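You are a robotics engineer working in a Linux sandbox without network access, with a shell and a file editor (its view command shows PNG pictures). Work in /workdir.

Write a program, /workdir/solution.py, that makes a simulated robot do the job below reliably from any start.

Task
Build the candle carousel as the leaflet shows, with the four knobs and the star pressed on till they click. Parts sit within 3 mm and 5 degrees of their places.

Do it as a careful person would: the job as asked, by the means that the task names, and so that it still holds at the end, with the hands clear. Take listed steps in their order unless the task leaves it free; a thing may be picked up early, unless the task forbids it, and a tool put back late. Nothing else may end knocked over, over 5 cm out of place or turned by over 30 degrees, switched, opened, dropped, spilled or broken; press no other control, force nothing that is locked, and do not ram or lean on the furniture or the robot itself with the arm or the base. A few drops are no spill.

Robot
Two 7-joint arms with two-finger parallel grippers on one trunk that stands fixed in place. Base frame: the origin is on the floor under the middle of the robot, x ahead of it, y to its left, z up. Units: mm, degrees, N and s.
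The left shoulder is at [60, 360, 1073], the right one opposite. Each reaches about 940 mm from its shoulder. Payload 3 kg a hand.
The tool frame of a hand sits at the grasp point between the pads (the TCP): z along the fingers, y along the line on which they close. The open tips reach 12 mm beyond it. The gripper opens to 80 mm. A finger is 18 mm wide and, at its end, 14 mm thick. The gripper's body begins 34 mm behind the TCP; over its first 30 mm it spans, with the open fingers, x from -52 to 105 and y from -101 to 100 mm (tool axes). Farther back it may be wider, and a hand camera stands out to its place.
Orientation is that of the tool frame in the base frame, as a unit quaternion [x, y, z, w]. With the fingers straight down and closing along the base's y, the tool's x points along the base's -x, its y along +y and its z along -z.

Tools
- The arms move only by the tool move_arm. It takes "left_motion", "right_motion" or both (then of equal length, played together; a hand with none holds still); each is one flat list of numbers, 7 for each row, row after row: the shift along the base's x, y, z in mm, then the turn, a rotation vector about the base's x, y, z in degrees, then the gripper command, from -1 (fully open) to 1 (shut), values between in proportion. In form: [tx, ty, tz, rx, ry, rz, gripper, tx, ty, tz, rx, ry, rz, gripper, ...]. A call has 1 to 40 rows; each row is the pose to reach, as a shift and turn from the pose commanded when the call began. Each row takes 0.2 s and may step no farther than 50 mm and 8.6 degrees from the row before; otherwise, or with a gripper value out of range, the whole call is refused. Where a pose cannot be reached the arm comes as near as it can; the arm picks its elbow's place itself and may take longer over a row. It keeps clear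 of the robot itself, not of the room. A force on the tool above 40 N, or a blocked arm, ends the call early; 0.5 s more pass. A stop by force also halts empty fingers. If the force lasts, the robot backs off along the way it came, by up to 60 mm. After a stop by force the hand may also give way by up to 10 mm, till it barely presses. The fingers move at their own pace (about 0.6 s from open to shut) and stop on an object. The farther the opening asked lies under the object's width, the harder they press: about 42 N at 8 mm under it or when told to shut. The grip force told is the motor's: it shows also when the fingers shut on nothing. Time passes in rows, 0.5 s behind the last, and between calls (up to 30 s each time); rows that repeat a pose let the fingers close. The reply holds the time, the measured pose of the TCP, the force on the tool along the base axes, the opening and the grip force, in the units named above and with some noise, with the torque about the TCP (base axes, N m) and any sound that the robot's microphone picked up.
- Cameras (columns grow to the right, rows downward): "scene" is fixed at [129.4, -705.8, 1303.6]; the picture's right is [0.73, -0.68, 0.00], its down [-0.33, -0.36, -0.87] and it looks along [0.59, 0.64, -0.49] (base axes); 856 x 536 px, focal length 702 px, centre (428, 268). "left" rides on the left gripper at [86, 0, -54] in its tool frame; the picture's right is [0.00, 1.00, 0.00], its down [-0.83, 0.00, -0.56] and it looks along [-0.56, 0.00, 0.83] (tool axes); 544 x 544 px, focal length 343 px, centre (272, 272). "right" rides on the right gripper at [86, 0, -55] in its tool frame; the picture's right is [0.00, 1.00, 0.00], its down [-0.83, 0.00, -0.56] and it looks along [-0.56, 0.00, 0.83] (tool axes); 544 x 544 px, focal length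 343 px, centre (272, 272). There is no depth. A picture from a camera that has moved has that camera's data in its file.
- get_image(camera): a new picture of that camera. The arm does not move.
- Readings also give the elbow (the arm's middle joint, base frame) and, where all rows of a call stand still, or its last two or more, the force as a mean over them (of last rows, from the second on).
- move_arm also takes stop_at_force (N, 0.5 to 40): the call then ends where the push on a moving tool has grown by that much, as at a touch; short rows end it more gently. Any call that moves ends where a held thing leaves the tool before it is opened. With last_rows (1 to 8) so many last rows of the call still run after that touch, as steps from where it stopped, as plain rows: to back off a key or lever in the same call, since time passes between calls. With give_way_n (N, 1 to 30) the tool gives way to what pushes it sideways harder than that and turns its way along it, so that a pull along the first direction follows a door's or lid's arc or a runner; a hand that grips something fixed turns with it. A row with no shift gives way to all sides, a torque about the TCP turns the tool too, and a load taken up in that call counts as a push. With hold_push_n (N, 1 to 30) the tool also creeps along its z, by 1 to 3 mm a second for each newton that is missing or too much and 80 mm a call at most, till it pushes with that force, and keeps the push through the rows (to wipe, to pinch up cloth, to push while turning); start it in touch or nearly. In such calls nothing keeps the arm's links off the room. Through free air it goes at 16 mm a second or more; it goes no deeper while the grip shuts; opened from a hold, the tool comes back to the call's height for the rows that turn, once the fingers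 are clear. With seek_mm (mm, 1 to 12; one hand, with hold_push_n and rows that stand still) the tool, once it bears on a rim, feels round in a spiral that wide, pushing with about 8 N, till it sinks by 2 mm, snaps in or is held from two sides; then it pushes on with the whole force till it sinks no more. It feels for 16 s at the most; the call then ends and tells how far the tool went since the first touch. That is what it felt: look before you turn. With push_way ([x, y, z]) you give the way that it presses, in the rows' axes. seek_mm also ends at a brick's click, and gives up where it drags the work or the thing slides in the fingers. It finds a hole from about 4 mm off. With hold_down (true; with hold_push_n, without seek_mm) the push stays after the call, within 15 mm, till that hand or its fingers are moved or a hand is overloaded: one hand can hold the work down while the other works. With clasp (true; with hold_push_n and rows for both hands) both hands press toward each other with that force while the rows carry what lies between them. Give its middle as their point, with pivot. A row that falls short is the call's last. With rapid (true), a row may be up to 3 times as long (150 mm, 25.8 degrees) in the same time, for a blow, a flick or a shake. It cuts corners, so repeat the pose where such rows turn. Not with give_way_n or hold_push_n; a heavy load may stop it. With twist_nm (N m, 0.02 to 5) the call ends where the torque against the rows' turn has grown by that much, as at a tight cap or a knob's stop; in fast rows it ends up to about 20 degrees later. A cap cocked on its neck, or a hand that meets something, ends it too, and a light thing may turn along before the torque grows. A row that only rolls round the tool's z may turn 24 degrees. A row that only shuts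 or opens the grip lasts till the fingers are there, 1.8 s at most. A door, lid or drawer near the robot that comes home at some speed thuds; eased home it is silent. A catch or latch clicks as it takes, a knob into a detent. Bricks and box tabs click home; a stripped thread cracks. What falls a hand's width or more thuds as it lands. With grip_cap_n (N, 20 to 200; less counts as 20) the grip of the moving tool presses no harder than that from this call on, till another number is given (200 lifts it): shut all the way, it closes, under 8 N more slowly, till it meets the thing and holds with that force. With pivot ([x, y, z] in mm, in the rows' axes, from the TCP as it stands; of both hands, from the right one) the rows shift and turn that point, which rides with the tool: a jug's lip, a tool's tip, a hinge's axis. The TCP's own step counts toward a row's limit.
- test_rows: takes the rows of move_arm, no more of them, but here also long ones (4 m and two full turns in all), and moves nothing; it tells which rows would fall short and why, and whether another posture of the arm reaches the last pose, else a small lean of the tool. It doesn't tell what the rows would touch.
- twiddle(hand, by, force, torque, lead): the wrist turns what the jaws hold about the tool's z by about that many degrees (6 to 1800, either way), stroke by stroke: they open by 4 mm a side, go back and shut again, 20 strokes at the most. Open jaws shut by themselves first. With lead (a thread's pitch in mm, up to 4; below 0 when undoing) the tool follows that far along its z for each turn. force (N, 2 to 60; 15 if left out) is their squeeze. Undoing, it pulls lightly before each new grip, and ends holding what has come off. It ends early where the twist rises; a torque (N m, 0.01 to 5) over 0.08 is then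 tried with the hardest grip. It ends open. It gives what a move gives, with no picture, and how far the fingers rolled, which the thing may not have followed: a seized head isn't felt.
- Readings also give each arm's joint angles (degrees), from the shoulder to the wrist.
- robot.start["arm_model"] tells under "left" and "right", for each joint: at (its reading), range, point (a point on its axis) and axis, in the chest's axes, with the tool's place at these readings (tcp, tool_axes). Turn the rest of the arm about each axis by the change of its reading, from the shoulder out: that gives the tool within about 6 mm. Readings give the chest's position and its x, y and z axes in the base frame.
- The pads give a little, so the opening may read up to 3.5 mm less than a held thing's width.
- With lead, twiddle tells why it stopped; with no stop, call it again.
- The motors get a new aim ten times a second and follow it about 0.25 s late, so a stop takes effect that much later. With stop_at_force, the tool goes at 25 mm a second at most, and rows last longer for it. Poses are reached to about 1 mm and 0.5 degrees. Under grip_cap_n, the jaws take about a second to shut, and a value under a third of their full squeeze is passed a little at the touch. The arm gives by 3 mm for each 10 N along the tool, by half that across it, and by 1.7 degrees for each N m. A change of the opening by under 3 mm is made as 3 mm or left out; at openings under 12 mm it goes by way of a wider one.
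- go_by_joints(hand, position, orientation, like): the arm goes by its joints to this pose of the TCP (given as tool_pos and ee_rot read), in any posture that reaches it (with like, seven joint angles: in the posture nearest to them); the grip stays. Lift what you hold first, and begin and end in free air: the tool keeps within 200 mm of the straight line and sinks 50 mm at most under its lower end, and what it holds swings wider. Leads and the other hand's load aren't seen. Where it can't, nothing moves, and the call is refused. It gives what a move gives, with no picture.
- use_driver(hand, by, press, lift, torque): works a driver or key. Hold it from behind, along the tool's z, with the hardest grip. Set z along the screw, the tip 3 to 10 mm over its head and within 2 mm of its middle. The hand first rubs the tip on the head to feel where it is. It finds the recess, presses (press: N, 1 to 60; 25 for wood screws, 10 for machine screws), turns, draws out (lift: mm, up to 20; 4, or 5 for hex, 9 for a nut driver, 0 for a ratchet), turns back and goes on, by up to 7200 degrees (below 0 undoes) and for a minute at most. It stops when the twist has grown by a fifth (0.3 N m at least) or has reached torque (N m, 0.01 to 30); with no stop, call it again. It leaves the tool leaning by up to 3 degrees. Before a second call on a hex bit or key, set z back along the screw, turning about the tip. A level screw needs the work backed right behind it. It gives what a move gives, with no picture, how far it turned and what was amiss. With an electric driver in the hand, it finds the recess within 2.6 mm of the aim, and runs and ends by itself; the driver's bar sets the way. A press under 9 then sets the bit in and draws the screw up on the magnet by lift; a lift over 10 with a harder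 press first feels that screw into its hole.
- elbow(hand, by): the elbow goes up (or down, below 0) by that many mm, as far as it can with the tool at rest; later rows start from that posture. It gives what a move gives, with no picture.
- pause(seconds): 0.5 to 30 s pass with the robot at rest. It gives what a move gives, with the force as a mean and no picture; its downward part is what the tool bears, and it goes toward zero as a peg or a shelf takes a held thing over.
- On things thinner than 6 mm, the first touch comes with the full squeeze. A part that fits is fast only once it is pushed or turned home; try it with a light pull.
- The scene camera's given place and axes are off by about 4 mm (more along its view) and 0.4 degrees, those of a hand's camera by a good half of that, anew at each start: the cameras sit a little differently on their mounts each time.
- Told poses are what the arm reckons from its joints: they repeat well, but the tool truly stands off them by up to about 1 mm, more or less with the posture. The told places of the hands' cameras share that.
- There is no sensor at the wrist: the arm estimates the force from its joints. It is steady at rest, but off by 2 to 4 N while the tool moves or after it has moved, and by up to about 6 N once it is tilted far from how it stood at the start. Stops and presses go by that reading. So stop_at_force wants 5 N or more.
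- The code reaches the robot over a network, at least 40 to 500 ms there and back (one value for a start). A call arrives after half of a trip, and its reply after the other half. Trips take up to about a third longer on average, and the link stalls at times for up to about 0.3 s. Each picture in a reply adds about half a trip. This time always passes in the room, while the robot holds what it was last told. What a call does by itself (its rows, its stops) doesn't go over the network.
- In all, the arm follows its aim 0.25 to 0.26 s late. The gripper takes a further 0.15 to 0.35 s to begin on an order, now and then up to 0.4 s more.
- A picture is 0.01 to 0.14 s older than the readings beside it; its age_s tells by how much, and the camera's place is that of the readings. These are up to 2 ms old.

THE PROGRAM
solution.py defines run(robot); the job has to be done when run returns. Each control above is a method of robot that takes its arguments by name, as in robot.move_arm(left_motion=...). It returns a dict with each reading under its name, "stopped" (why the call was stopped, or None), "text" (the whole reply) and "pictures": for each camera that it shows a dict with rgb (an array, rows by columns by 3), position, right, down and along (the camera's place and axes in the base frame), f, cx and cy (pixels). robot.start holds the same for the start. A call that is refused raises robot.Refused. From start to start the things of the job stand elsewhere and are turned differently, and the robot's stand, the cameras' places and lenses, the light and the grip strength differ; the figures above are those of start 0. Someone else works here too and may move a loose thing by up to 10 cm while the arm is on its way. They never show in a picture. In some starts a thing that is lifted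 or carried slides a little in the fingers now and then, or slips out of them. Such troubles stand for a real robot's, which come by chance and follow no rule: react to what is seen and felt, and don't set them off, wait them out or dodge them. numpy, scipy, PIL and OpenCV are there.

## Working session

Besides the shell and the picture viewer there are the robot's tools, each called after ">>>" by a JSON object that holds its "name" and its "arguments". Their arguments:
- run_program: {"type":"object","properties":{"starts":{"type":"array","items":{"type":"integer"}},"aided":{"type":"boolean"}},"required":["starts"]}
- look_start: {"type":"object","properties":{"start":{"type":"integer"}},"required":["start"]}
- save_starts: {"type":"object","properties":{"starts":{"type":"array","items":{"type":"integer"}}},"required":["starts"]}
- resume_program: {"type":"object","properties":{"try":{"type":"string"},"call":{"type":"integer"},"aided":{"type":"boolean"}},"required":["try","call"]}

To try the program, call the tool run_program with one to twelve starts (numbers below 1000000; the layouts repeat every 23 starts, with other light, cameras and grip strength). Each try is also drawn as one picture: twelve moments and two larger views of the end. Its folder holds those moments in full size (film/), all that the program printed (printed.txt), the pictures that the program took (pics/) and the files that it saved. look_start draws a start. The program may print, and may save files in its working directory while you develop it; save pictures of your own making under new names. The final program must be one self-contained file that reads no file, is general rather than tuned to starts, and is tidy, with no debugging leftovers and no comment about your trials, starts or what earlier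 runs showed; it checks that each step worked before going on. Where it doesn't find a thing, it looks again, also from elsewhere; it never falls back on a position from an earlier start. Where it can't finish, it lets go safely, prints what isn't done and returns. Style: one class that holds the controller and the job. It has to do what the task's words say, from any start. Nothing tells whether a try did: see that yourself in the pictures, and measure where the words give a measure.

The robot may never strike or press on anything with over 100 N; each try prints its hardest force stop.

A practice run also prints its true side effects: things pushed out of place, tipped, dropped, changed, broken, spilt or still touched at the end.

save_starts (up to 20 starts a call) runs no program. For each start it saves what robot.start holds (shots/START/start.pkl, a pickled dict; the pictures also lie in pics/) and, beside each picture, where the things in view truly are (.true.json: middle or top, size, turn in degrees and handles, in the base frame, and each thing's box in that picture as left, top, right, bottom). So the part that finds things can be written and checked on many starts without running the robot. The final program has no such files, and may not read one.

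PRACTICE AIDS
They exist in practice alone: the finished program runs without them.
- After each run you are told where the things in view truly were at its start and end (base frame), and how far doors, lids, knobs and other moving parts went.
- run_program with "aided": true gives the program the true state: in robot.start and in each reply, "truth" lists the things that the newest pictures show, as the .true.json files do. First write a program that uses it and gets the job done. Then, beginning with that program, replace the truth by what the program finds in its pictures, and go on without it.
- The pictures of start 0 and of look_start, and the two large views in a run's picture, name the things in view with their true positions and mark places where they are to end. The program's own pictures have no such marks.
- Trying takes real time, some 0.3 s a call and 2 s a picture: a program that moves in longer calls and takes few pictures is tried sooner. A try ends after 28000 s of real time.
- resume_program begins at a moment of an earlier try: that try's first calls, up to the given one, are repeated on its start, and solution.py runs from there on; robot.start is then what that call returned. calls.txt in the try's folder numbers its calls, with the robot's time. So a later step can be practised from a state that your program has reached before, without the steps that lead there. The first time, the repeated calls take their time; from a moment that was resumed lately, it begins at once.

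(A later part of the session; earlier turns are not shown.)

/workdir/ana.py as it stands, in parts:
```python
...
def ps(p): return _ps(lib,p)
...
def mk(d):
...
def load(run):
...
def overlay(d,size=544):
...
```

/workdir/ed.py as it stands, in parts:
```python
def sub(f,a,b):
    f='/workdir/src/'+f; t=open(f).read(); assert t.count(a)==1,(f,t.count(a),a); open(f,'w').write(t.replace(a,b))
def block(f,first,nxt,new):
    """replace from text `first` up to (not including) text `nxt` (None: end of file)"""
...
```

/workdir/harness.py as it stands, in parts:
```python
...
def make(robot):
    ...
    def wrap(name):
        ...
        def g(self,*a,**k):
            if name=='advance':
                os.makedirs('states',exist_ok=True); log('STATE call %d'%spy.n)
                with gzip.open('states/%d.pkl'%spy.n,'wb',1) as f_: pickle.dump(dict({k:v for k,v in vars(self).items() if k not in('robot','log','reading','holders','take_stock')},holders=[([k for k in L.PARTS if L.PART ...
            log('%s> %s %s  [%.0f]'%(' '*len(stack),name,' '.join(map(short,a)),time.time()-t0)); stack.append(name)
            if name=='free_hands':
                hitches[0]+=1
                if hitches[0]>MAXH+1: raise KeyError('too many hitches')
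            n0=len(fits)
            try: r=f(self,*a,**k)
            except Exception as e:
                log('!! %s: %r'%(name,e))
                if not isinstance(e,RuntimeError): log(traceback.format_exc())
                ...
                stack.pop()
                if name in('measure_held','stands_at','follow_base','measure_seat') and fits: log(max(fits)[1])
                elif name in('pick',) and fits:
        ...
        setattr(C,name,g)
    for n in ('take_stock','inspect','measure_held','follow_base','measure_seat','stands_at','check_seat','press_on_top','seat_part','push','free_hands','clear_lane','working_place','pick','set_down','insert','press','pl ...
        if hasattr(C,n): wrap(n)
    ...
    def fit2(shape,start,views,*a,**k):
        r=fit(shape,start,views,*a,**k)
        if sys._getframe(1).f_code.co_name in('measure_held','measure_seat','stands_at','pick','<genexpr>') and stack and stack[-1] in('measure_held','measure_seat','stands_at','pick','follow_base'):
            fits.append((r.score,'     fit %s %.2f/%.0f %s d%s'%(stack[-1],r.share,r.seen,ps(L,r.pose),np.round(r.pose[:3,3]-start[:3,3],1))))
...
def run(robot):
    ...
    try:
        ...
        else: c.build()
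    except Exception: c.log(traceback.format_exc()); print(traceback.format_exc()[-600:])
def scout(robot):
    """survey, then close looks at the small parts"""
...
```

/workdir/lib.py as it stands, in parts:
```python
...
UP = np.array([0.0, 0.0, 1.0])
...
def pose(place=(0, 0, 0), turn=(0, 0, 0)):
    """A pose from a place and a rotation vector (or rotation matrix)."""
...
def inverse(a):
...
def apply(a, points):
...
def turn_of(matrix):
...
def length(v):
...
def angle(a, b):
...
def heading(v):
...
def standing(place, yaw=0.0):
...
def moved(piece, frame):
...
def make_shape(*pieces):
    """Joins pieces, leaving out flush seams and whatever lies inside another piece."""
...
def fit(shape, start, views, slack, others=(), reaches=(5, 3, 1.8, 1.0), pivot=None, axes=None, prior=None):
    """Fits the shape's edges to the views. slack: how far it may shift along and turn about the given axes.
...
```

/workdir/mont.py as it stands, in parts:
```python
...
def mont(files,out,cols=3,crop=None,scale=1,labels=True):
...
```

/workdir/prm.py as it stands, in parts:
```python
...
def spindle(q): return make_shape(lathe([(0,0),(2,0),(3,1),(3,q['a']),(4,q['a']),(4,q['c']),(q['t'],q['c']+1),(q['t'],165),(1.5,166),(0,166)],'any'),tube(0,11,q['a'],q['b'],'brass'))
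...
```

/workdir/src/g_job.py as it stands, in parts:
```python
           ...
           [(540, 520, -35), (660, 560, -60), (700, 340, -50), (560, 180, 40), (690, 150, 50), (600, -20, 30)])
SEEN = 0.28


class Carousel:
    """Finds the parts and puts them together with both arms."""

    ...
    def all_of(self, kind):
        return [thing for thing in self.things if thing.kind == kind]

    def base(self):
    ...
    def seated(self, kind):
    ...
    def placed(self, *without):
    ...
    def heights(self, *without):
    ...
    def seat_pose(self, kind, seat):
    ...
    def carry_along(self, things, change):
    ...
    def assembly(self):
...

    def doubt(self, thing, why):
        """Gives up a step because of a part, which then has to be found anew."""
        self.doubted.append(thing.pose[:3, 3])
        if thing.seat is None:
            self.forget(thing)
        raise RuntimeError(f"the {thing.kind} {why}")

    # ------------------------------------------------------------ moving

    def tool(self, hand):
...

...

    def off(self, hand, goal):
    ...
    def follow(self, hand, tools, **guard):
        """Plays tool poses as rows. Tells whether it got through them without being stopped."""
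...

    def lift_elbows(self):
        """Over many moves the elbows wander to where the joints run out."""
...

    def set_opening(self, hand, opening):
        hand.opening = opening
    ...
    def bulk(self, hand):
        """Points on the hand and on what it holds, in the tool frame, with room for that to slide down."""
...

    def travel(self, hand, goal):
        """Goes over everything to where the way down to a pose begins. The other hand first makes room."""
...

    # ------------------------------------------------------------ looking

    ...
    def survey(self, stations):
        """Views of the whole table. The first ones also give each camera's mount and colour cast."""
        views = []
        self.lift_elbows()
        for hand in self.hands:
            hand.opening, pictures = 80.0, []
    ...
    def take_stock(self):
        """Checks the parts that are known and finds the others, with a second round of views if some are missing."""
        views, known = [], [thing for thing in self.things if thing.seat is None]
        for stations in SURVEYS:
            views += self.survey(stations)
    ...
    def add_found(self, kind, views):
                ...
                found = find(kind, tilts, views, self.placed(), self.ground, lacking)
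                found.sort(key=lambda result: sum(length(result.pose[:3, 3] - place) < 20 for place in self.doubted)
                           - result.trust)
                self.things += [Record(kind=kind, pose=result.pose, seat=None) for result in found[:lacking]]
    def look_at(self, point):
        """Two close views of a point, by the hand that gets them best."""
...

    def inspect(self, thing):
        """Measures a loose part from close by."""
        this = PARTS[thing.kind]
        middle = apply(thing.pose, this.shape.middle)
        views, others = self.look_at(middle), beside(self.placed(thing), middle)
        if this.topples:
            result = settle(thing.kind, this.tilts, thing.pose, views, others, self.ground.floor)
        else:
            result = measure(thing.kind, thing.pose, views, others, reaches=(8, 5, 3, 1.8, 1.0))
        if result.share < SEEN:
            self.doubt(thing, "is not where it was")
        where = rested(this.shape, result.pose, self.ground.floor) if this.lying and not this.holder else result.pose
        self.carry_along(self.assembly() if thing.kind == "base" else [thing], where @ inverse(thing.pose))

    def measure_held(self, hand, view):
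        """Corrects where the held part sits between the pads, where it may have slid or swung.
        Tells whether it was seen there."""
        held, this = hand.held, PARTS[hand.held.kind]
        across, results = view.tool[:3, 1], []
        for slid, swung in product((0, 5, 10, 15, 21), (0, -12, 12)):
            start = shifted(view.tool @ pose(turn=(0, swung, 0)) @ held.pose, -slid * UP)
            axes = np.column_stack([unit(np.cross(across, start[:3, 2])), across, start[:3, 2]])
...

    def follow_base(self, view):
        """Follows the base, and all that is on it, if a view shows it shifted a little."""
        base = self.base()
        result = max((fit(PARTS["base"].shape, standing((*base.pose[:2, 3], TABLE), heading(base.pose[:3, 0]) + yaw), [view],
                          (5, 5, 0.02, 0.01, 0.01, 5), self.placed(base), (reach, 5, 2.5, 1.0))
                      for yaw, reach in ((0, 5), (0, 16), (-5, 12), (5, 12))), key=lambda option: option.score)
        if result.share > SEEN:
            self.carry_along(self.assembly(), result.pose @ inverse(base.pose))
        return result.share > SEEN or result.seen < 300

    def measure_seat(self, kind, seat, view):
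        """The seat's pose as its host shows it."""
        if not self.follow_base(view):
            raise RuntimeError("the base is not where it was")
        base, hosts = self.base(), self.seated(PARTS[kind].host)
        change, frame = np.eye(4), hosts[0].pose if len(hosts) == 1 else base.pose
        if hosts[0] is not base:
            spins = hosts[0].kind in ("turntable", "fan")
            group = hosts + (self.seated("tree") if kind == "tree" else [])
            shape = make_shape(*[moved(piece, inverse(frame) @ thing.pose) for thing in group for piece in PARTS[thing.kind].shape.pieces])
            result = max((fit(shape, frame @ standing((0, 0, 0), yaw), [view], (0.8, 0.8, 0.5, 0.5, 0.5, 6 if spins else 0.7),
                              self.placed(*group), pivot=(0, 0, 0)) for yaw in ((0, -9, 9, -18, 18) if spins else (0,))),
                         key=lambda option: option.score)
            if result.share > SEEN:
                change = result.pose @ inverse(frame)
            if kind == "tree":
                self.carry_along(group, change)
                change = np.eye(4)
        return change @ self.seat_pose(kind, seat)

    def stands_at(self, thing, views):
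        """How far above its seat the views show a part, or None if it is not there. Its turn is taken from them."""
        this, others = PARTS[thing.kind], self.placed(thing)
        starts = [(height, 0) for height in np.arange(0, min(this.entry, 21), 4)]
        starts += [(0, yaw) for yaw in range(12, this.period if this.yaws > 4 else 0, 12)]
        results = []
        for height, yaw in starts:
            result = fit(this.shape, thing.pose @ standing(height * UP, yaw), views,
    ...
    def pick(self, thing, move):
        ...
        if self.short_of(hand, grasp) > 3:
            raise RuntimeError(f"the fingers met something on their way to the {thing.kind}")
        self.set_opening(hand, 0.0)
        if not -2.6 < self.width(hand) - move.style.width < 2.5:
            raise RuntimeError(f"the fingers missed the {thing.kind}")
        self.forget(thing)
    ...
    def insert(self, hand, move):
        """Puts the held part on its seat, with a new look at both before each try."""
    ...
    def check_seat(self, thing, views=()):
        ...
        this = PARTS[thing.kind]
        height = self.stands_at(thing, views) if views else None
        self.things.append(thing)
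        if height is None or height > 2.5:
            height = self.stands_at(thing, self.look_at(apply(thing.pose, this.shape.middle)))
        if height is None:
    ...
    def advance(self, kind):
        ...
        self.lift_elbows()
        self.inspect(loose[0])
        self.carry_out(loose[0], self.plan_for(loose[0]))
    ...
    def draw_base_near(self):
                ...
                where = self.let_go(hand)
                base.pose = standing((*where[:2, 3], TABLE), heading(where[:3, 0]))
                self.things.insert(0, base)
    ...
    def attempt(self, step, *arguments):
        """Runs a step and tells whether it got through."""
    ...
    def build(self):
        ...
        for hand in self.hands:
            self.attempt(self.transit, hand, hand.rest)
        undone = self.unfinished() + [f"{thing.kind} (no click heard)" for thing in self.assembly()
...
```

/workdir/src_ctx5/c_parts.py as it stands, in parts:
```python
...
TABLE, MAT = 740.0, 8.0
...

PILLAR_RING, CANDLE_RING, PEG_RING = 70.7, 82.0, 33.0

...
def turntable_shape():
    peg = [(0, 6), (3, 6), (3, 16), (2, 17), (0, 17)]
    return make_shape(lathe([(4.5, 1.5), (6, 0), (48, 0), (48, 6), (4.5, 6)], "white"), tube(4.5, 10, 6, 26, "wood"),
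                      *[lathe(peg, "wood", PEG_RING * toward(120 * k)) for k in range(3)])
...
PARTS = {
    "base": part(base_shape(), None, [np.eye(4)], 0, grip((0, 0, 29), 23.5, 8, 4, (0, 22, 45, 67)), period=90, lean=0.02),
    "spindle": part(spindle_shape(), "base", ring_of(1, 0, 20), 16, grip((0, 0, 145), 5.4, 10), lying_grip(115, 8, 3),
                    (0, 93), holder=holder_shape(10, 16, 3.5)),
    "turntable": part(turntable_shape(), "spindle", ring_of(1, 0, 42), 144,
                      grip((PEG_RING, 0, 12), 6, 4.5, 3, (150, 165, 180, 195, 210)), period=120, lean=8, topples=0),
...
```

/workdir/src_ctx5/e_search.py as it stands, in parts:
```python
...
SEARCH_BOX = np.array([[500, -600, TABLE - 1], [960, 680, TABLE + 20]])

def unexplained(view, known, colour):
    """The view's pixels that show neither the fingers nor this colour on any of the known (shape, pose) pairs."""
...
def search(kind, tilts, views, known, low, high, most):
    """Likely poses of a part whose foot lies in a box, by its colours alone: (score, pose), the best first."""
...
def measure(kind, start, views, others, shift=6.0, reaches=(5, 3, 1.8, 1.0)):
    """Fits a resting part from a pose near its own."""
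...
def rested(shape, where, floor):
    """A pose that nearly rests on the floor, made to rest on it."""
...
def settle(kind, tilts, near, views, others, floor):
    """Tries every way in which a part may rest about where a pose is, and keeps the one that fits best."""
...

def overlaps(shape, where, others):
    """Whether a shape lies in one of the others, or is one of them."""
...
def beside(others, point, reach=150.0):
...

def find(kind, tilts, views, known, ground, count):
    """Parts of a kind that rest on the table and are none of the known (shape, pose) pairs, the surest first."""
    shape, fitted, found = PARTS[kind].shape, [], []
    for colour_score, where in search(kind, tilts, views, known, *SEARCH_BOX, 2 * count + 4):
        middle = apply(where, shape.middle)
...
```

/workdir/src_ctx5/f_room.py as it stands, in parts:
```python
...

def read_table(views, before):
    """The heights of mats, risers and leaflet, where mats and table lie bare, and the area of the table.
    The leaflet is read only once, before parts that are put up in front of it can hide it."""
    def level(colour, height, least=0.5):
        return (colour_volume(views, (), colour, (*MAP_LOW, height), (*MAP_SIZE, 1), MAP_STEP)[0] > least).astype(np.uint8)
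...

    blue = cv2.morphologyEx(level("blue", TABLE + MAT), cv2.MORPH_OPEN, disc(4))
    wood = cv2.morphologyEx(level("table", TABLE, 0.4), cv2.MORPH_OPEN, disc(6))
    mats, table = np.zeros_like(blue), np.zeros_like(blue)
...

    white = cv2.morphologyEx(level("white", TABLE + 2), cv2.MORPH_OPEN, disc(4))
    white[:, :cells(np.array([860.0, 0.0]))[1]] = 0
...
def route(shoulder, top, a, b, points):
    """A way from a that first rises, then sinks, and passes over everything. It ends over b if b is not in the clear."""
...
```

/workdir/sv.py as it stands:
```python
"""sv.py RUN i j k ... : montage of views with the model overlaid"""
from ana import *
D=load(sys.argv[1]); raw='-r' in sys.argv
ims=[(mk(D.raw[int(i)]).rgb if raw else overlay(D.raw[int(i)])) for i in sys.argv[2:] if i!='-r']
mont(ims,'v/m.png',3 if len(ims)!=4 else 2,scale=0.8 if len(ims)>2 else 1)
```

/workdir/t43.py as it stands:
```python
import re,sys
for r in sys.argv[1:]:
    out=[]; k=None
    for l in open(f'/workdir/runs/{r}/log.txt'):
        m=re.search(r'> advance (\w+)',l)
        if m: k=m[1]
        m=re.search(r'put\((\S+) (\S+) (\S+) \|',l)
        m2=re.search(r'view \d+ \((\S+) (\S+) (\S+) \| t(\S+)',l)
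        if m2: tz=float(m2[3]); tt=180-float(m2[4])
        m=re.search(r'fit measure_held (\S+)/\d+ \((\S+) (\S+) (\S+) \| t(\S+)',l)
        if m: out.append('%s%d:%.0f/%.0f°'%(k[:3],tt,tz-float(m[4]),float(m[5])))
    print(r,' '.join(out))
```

```bash
cd /workdir; cat > /tmp/e.py <<'EOF'
import sys; sys.path.insert(0,'/workdir')
from ed import *
sub('c_parts.py','70.7, 82.0, 33.0','70.7, 82.0, 33.2')
sub('c_parts.py','(48, 0), (48, 6)','(48.6, 0), (48.6, 6)')
f='e_search.py'
sub(f,'def find(kind, tilts, views, known, ground, count):','def find(kind, tilts, views, known, ground, count, box=SEARCH_BOX):')
sub(f,'search(kind, tilts, views, known, *SEARCH_BOX, 2 * count + 4)','search(kind, tilts, views, known, *box, 2 * count + 4)')
sub(f,'''def unexplained(view''','''def box_around(point, reach):
    return np.array([[*(point[:2] + side * reach), height] for side, height in zip((-1, 1), SEARCH_BOX[:, 2])])


def unexplained(view''')
f='g_job.py'
sub(f,'SEEN = 0.28\n','SEEN = 0.28\nREST_JOINTS = [0, -25, 0, 147, 0, 58, 0]\n')
block(f,'    def lift_elbows(self):','    def set_opening','')
block(f,'    def travel(self, hand, goal):','    # ------------------------------------------------------------ looking','''    def elbow_swing(self, hand):
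        return abs(self.reading[hand.name + "_joint angles"][2])

    def transit(self, hand, goal):
        """Goes over everything to where the way down to a pose begins. Tells whether the arm got there."""
        way = route(hand.shoulder, self.heights(), self.tool(hand), goal, self.bulk(hand))
        if not self.follow(hand, way + way[-1:]):
            raise RuntimeError(f"the {hand.name} arm was stopped on its way")
        return self.off(hand, way[-1]) < 4 and length(turn_of(inverse(way[-1]) @ self.tool(hand))) < 3

    def park(self, hand):
        """Takes a hand out of the way, in a plain posture: over many moves an arm wanders to where its joints run out."""
        there = self.off(hand, hand.rest) < 20 or self.transit(hand, hand.rest)
        if not there or self.elbow_swing(hand) > 20:
            self.reading = self.robot.go_by_joints(hand=hand.name, position=hand.rest[:3, 3].tolist(),
                                                   orientation=[0, 1, 0, 0], like=REST_JOINTS)

    def travel(self, hand, goal):
        """A transit for which the other hand first makes room. If it falls short, it is made anew from rest."""
        self.park(self.hands[1] if hand is self.hands[0] else self.hands[0])
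        if not self.transit(hand, goal):
            self.park(hand)
            if not self.transit(hand, goal):
                raise RuntimeError(f"the {hand.name} arm did not reach its pose")
        if self.elbow_swing(hand) > 40:
            self.reading = self.robot.elbow(hand=hand.name, by=300)

''')
sub(f,'''        views = []
        self.lift_elbows()
''','''        views = []
''')
sub(f,'''        self.lift_elbows()
        self.inspect(loose[0])''','''        self.inspect(loose[0])''')
sub(f,'self.attempt(self.transit, hand, hand.rest)','self.attempt(self.park, hand)')
block(f,'    def follow_base(self, view):','    def stands_at(self','''    def follow_base(self, view):
        """Follows the base, and all that is on it, if a view shows it shifted a little."""
        base, shape, others = self.base(), PARTS["base"].shape, self.placed(self.base())
        rough = max((fit(shape, level(base.pose, yaw), [view], (5, 5, 0.02, 0.01, 0.01, 5), others, (reach, 5, 2.5))
                     for yaw, reach in ((0, 5), (0, 16), (-5, 12), (5, 12))), key=lambda option: option.score)
        result = fit(shape, rough.pose, [view], (3, 3, 3, 0.01, 0.01, 2), others, (6, 3, 1.8, 1.0))
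        if result.share > SEEN:
            self.carry_along(self.assembly(), level(result.pose) @ inverse(base.pose))
        return result.share > SEEN or result.seen < 300

    def shift_of(self, group, frame, views):
        """How views show a group of seated parts to be shifted, and turned about the spindle."""
        spins = group[0].kind in ("turntable", "fan")
        shape = make_shape(*[moved(piece, inverse(frame) @ thing.pose)
                             for thing in group for piece in PARTS[thing.kind].shape.pieces])
        result = max((fit(shape, frame @ standing((0, 0, 0), yaw), views, (0.8, 0.8, 0.5, 0.5, 0.5, 6 if spins else 0.7),
                          self.placed(*group), pivot=(0, 0, 0)) for yaw in (range(-27, 28, 9) if spins else (0,))),
                     key=lambda option: option.score)
        return result.pose @ inverse(frame) if result.share > SEEN else np.eye(4)

    def follow_turntable(self, views):
        group = self.seated("turntable") + self.seated("tree")
        self.carry_along(group, self.shift_of(group, group[0].pose, views))

    def measure_seat(self, kind, seat, view):
        """The seat's pose as its host shows it."""
        if not self.follow_base(view):
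            raise RuntimeError("the base is not where it was")
        hosts = self.seated(PARTS[kind].host)
        if kind == "tree":
            self.follow_turntable([view])
        if hosts[0].kind in ("base", "turntable"):
            return self.seat_pose(kind, seat)
        frame = hosts[0].pose if len(hosts) == 1 else self.base().pose
        return self.shift_of(hosts, frame, [view]) @ self.seat_pose(kind, seat)

''')
sub(f,'''        this, others = PARTS[thing.kind], self.placed(thing)
        starts = [(height, 0)''','''        if thing.kind == "tree":
            self.follow_turntable(views)
        this, others = PARTS[thing.kind], self.placed(thing)
        starts = [(height, 0)''')
sub(f,'''        height = self.stands_at(thing, views) if views else None
        self.things.append(thing)
''','''        self.things.append(thing)
        height = self.stands_at(thing, views) if views else None
''')
sub(f,'base.pose = standing((*where[:2, 3], TABLE), heading(where[:3, 0]))','base.pose = level(where)')
sub('f_room.py','''def read_table(views, before):''','''def level(where, yaw=0.0):
    """A pose stood flat on the table, and turned by yaw."""
    return standing((*where[:2, 3], TABLE), heading(where[:3, 0]) + yaw)


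def read_table(views, before):''')
t=open('/workdir/src/f_room.py').read()
for a in ('def level(colour','level("blue"','level("table"','level("white"'): t=t.replace(a,a.replace('level','layer'))
open('/workdir/src/f_room.py','w').write(t)
EOF
python /tmp/e.py; python build.py; cat > t44.py <<'EOF'
"""local search on the close views of every inspect of small parts"""
from ana import *
for r in sys.argv[1:]:
    D=load(r); ground=D.stocks[0][1]; V=[d for d in D.raw if 'inspect' in d['stack']]
    for a,b in zip(V[::2],V[1::2]):
        p=apply(a['tool'],(0,0,65)); th=a['things']
        i=min(range(len(th)),key=lambda i: length((apply(th[i][1],PARTS[th[i][0]].shape.middle)-p)[:2]))
        k,w,s=th[i]; this=PARTS[k]
        if k not in('star','knob','tree'): continue
        vs=[mk(a),mk(b)]; known=[(PARTS[k_].shape,p_) for j,(k_,p_,s_) in enumerate(th) if j!=i]; m=apply(w,this.shape.middle)
        t=time.time(); r0=settle(k,this.tilts,w,vs,beside(known,m),ground.floor); t1=time.time()
        f=find(k,this.tilts,vs,known,ground,1,box_around(m,110))
        print(r[4:],a['i'],k,'%.2f %s %.0fs'%(r0.share,ps(r0.pose),t1-t),'|',' ; '.join('%.2f/%.2f d%.0f t%.0f'%(x.share,x.trust,length(x.pose[:3,3]-r0.pose[:3,3]),angle(x.pose[:3,2],UP)) for x in f),'%.0fs'%(time.time()-t1),flush=True)
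EOF
(python t44.py 014_start{0,6} 009_start23{01,05} > /tmp/a.txt &  python t44.py 014_start{7,3} 009_start23{08,19,22} > /tmp/b.txt; wait; cat /tmp/a.txt /tmp/b.txt | cut -c1-170)
```

```text
start0 27 tree 0.60 (690.6 152.9 746.1 | t1.7 az142 yaw0.0) 1s | 0.26/0.64 d6 t4 3s
start0 32 tree 0.61 (657.7 262.9 746.9 | t1.7 az158 yaw0.0) 1s | 0.30/0.68 d5 t10 3s
start0 37 tree 0.51 (821.6 90.6 738.2 | t1.9 az160 yaw0.0) 1s |  3s
start0 104 knob 0.69 (704.1 -269.8 747.0 | t1.3 az-38 yaw119.7) 0s | 0.70/1.59 d0 t1 1s
start0 109 knob 0.56 (771.4 -171.4 747.4 | t1.7 az-115 yaw0.0) 0s | 0.56/1.27 d0 t2 1s
start0 114 knob 0.49 (673.3 -467.6 739.0 | t0.4 az-108 yaw119.5) 0s | 0.49/1.13 d0 t0 2s
start0 119 knob 0.44 (632.8 -468.6 739.0 | t0.9 az-169 yaw-0.0) 0s | 0.44/1.10 d0 t1 ; 0.38/0.70 d133 t62 2s
start0 129 star 0.50 (718.8 90.7 756.7 | t101.6 az52 yaw140.8) 1s | 0.35/1.02 d28 t87 ; 0.25/0.89 d17 t4 4s
start6 46 tree 0.55 (663.8 166.2 746.7 | t1.6 az160 yaw0.0) 1s | 0.25/0.63 d5 t3 3s
start6 51 tree 0.54 (743.5 162.9 746.5 | t1.6 az142 yaw0.0) 1s | 0.26/0.65 d5 t9 3s
start6 56 tree 0.57 (791.8 225.8 746.7 | t1.7 az146 yaw0.0) 1s |  3s
start6 110 knob 0.71 (622.1 -213.4 748.0 | t2.0 az-144 yaw-0.0) 0s | 0.70/1.58 d0 t1 1s
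start6 115 knob 0.65 (644.9 -268.2 747.6 | t0.4 az173 yaw160.2) 0s | 0.68/1.56 d0 t3 1s
start6 120 knob 0.59 (753.9 -150.0 747.9 | t1.2 az-130 yaw-0.0) 0s | 0.59/1.42 d0 t1 1s
start6 125 knob 0.63 (584.0 -366.1 749.1 | t89.7 az177 yaw-92.5) 0s | 0.62/1.41 d0 t90 1s
start6 137 star 0.26 (574.0 165.1 740.0 | t11.3 az162 yaw93.2) 1s | 0.54/1.08 d10 t89 4s
start2301 12 knob 0.71 (625.7 -241.3 747.9 | t0.3 az-52 yaw159.9) 0s | 0.71/1.51 d0 t1 1s
start2301 14 knob 0.67 (577.7 -414.5 744.1 | t28.6 az-180 yaw-82.1) 0s | 0.67/1.45 d0 t28 1s
start2301 16 knob 0.55 (669.9 -222.9 743.9 | t26.0 az84 yaw128.2) 0s | 0.56/1.18 d0 t26 ; 0.35/0.70 d153 t138 ; 0.26/0.69 d97 t102 2s
start2301 18 knob 0.60 (715.9 -235.6 747.8 | t2.1 az58 yaw159.9) 0s | 0.59/1.30 d0 t2 1s
start2301 20 star 0.48 (646.8 125.0 757.2 | t99.8 az-177 yaw-88.6) 1s | 0.48/1.24 d0 t100 1s
start2301 22 tree 0.65 (562.3 65.0 750.6 | t88.3 az180 yaw-90.4) 1s | 0.65/1.28 d0 t88 1s
start2305 12 knob 0.73 (663.0 -346.5 747.6 | t2.0 az-165 yaw-0.0) 0s | 0.72/1.56 d0 t2 1s
start2305 14 knob 0.57 (561.1 -215.0 759.4 | t179.4 az-39 yaw79.9) 0s | 0.57/1.27 d0 t179 0s
start2305 16 knob 0.71 (628.0 -85.3 747.0 | t1.9 az-87 yaw-0.0) 0s | 0.70/1.42 d0 t2 1s
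start2305 18 knob 0.70 (678.8 -83.7 747.4 | t1.9 az-89 yaw-0.1) 0s | 0.70/1.32 d0 t0 1s
start2305 20 star 0.56 (731.8 196.8 757.0 | t99.3 az145 yaw-123.7) 0s | 0.56/1.29 d0 t99 1s
start7 27 tree 0.48 (704.6 203.8 746.3 | t1.5 az135 yaw0.0) 1s | 0.49/0.89 d0 t1 3s
start7 32 tree 0.51 (779.0 244.9 746.1 | t1.4 az159 yaw-0.0) 1s | 0.27/0.64 d3 t4 3s
start7 37 tree 0.49 (801.9 192.1 746.1 | t1.6 az135 yaw0.0) 1s | 0.50/0.90 d0 t2 3s
start7 93 knob 0.76 (657.6 -104.1 747.8 | t1.2 az-175 yaw-159.8) 0s | 0.77/1.60 d0 t2 1s
start7 98 knob 0.79 (665.6 -178.9 747.9 | t1.9 az-134 yaw-0.0) 0s | 0.79/1.68 d0 t2 1s
start7 103 knob 0.00 (662.2 -278.1 753.4 | t26.9 az149 yaw-120.1) 0s | 0.71/1.57 d66 t4 1s
start7 117 knob 0.72 (688.9 -217.8 747.7 | t1.5 az-138 yaw-0.0) 0s | 0.71/1.60 d0 t1 1s
start7 122 knob 0.73 (778.8 -121.1 747.4 | t1.0 az2 yaw119.9) 0s | 0.74/1.64 d0 t1 1s
start7 132 star 0.39 (822.9 314.8 756.5 | t98.2 az-179 yaw-88.9) 1s | 0.39/1.18 d0 t98 3s
start3 27 tree 0.55 (654.9 172.9 746.3 | t1.4 az136 yaw0.0) 1s | 0.53/0.93 d0 t2 3s
start3 32 tree 0.60 (604.0 233.0 746.4 | t1.7 az146 yaw0.0) 1s | 0.28/0.66 d5 t6 3s
start3 37 tree 0.59 (669.6 224.2 746.3 | t1.5 az139 yaw0.0) 1s | 0.47/0.64 d1 t2 3s
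start3 91 knob 0.73 (601.8 -262.8 747.5 | t1.2 az-135 yaw-0.0) 0s | 0.73/1.59 d0 t1 1s
start3 96 knob 0.79 (602.3 -157.3 747.4 | t1.0 az68 yaw-0.0) 0s | 0.80/1.51 d0 t1 1s
start3 111 knob 0.79 (608.1 -224.5 747.6 | t0.1 az-36 yaw119.9) 0s | 0.81/1.71 d0 t0 1s
start3 116 knob 0.69 (727.7 -144.0 747.7 | t1.3 az-2 yaw119.7) 0s | 0.68/1.54 d0 t2 1s
start3 121 knob 0.61 (638.9 -122.1 743.7 | t24.5 az90 yaw163.3) 0s | 0.60/1.24 d0 t25 1s
start3 131 star 0.40 (733.5 236.8 757.2 | t101.2 az35 yaw123.7) 0s | 0.40/1.14 d0 t101 3s
start3 135 star 0.43 (602.2 260.7 746.0 | t0.7 az126 yaw135.2) 0s | 0.42/1.08 d0 t1 3s
start2308 12 knob 0.78 (640.1 -170.9 747.6 | t1.1 az-147 yaw-0.0) 0s | 0.77/1.42 d0 t1 1s
start2308 14 knob 0.68 (755.9 -107.8 747.5 | t0.3 az166 yaw-0.0) 1s | 0.68/1.53 d0 t0 1s
start2308 16 knob 0.76 (665.8 -74.4 747.6 | t0.6 az-102 yaw-0.0) 0s | 0.75/1.51 d0 t1 1s
start2308 18 star 0.45 (671.3 268.6 757.2 | t101.0 az77 yaw168.2) 1s | 0.36/1.14 d28 t101 3s
start2308 20 tree 0.51 (687.0 212.7 747.2 | t75.2 az-89 yaw1.0) 1s | 0.51/1.11 d0 t75 2s
start2319 12 knob 0.55 (666.4 -21.8 748.5 | t88.0 az91 yaw-179.2) 0s | 0.43/1.07 d3 t101 ; 0.30/0.72 d94 t104 ; 0.45/0.67 d137 t129 ; 0.41/0.62 d96 t104 2s
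start2319 14 knob 0.59 (645.4 -282.2 747.2 | t2.4 az-63 yaw79.4) 0s | 0.58/1.47 d0 t1 1s
start2319 16 knob 0.50 (577.8 -238.4 743.2 | t28.3 az-179 yaw-82.0) 0s | 0.50/1.27 d1 t33 1s
start2319 18 knob 0.43 (577.8 -21.2 739.1 | t1.3 az-98 yaw-0.0) 0s | 0.43/1.06 d0 t1 3s
start2319 20 star 0.41 (649.0 368.9 757.7 | t101.5 az14 yaw105.7) 1s | 0.41/1.18 d0 t101 3s
start2322 12 knob 0.57 (659.2 -160.4 748.1 | t0.9 az-53 yaw0.0) 0s | 0.58/1.37 d1 t4 1s
start2322 14 knob 0.19 (575.5 -317.7 739.0 | t1.1 az134 yaw0.0) 0s | 0.32/0.69 d94 t94 2s
start2322 16 knob 0.39 (578.6 -41.7 740.1 | t2.6 az-147 yaw-0.0) 0s | 0.39/0.98 d0 t3 3s
start2322 18 knob 0.37 (576.2 -191.3 740.1 | t1.8 az-153 yaw-0.0) 0s | 0.37/0.96 d0 t2 2s
start2322 20 star 0.41 (737.7 380.7 758.0 | t101.8 az23 yaw114.7) 1s | 0.34/1.10 d3 t97 3s
start2322 22 tree 0.53 (877.3 250.7 750.5 | t89.5 az22 yaw111.5) 1s | 0.53/1.19 d0 t90 2s
```

```bash
cd /workdir; grep "stock knob" runs/009_start2322/log.txt; python sv.py 009_start2322 14 15 16 18
```

```text
   stock knob(659.6 -159.2 764.7 | t161.4 az-82 yaw2.2) seat None
   stock knob(574.3 -318.6 755.6 | t174.4 az-12 yaw0.0) seat None
   stock knob(586.2 -41.6 754.8 | t109.0 az-178 yaw-90.2) seat None
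   stock knob(576.5 -191.8 740.4 | t1.3 az-119 yaw-0.0) seat None
```

View /workdir/v/m.png

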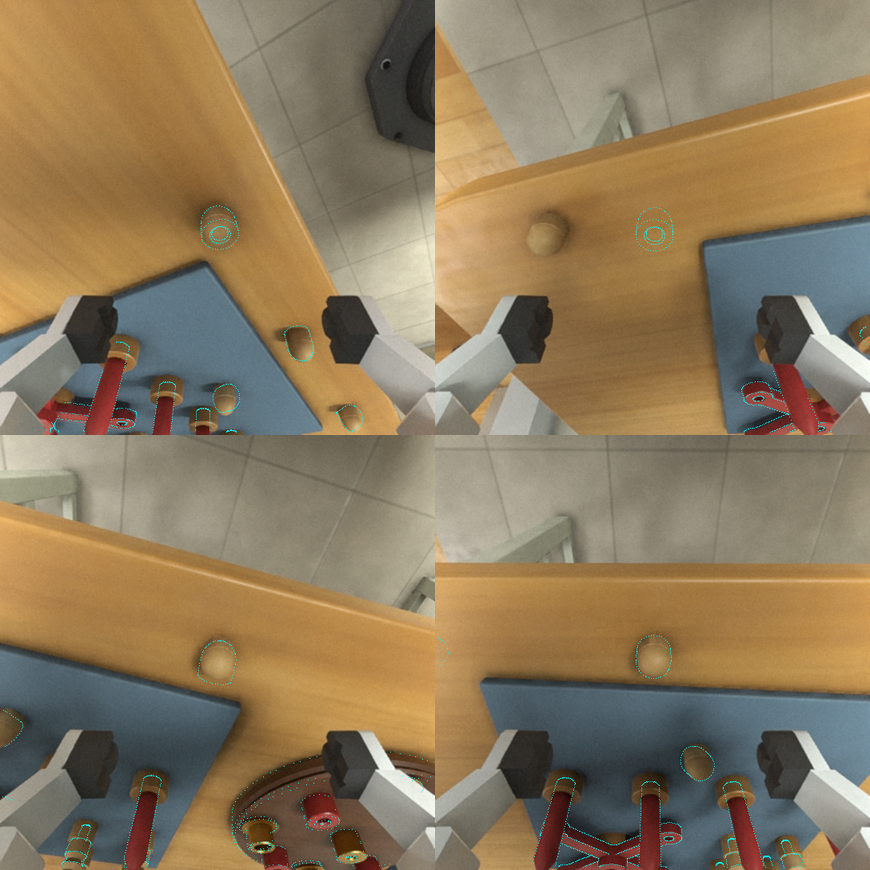

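```bash
cd /workdir; cat > /tmp/e.py <<'EOF'
import sys; sys.path.insert(0,'/workdir')
from ed import *
f='g_job.py'
block(f,'    def doubt(self, thing, why):','    # ------------------------------------------------------------ moving','''    def doubt(self, thing, why):
        """Gives up a step because of a part, which then has to be found anew."""
        self.doubted.append(thing)
        raise RuntimeError(f"the {thing.kind} {why}")

''')
sub(f,'''        views, known = [], [thing for thing in self.things if thing.seat is None]
''','''        views, known = [], [thing for thing in self.things if thing.seat is None and not among(thing, self.doubted)]
''')
sub(f,'''for thing in self.things
                if not any(thing is other for other in without)]''','''for thing in self.things if not among(thing, without)]''')
sub(f,'''sum(length(result.pose[:3, 3] - place) < 20 for place in self.doubted)
                           - result.trust)''','''sum(length((result.pose - thing.pose)[:3, 3]) < 20 for thing in self.doubted)
                           - result.trust)''')
sub(f,'''class Carousel:''','''def among(thing, things):
    return any(thing is other for other in things)


class Carousel:''')
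sub(f,'SEEN = 0.28\n','SEEN, SURE = 0.28, 0.45\n')
block(f,'    def inspect(self, thing):','    def measure_held(','''    def inspect(self, thing):
        """Measures a loose part from close by. Where the views leave doubt, they are searched around its place."""
        kind, this = thing.kind, PARTS[thing.kind]
        for _ in range(3):
            middle = apply(thing.pose, this.shape.middle)
            views, others = self.look_at(middle), self.placed(thing)
            result = measure_closely(kind, thing.pose, views, others, self.ground.floor)
            if result.share < SURE and thing.seat is None:
                box = box_around(middle, 110 if result.share < SEEN else 35)
                found = [measure_closely(kind, option.pose, views, others, self.ground.floor)
                         for option in find(kind, this.tilts, views, others, self.ground, 1, box)[:1] if option.trust > 0.9]
                result = max([result] + found, key=lambda option: option.share)
            if result.share < SEEN:
                break
            where = rested(this.shape, result.pose, self.ground.floor) if this.topples and this.lying else result.pose
            self.carry_along(self.assembly() if kind == "base" else [thing], where @ inverse(thing.pose))
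            if length(apply(where, this.shape.middle) - middle) < 30:
                return
        self.doubt(thing, "is not where it was")

''')
sub(f,'if this.topples and this.lying else result.pose','if this.topples else result.pose')
sub(f,'''            raise RuntimeError(f"the fingers met something on their way to the {thing.kind}")''','''            self.doubt(thing, "cannot be got at")''')
sub(f,'''            raise RuntimeError(f"the fingers missed the {thing.kind}")''','''            self.doubt(thing, "did not come between the fingers")''')
sub('e_search.py','''def overlaps(shape, where, others):''','''def measure_closely(kind, start, views, others, floor):
    this = PARTS[kind]
    others = beside(others, apply(start, this.shape.middle))
    if this.topples:
        return settle(kind, this.tilts, start, views, others, floor)
    return measure(kind, start, views, others, reaches=(8, 5, 3, 1.8, 1.0))


def overlaps(shape, where, others):''')
EOF
python /tmp/e.py; python build.py; python - <<'EOF'
from ana import *
D=load('014_start6'); a=overlay(D.raw[138])[230:400,0:270]; b=overlay(D.raw[137])[310:480,160:430]
D=load('014_start3'); c=overlay(D.raw[27])[374:544,137:407]; e=overlay(D.raw[121])[374:544,137:407]
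mont([cv2.resize(x,None,fx=2.2,fy=2.2,interpolation=cv2.INTER_CUBIC) for x in (a,b)],'v/m.png',2,scale=1)
EOF
```

```text
(no output)
```

View /workdir/v/m.png

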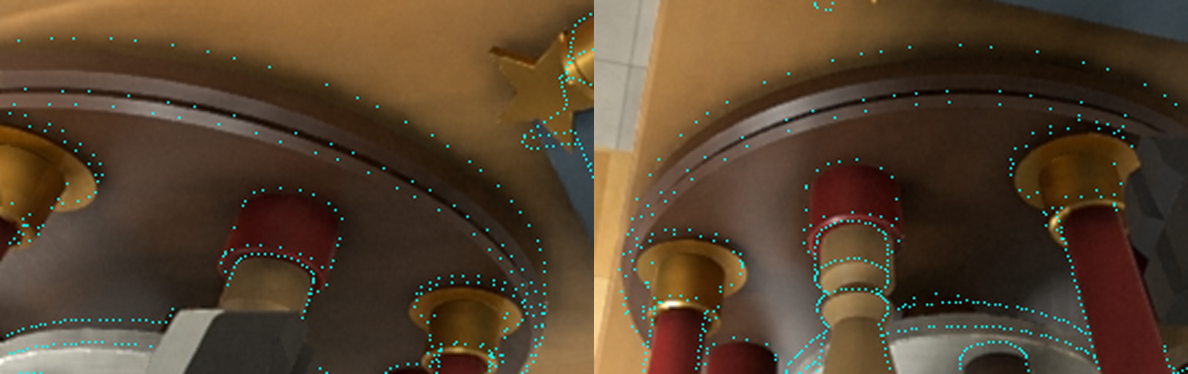

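```bash
cd /workdir; echo 4 > maxh.txt; sed -i "s/'clear_way','tap_home')/'clear_way','tap_home','follow_turntable')/; s/stack\[-1\] in('measure_held','measure_seat','stands_at','pick','follow_base')/stack[-1] in('measure_held','measure_seat','stands_at','pick','follow_base','follow_turntable')/; s/if name in('measure_held','stands_at','follow_base','measure_seat') and fits: log(max(fits)\[1\])/if name=='follow_base' and fits: log(fits[-1][1])\n                elif name in('measure_held','stands_at','follow_turntable','measure_seat') and fits: log(max(fits)[1])/; s/co_name in('measure_held',/co_name in('follow_base','measure_held',/" harness.py; python - <<'EOF'
t=open('/workdir/harness.py').read()
t=t.replace("print(traceback.format_exc()[-600:])\ndef scout","print(traceback.format_exc()[-90:])\ndef scout")
open('/workdir/harness.py','w').write(t)
EOF
python -c "import harness"; (for i in $(seq 1 200); do free -m | sed -n 2p >> /tmp/mem.txt; sleep 20; done) > /dev/null 2>&1 &
```

```text
(no output)
```

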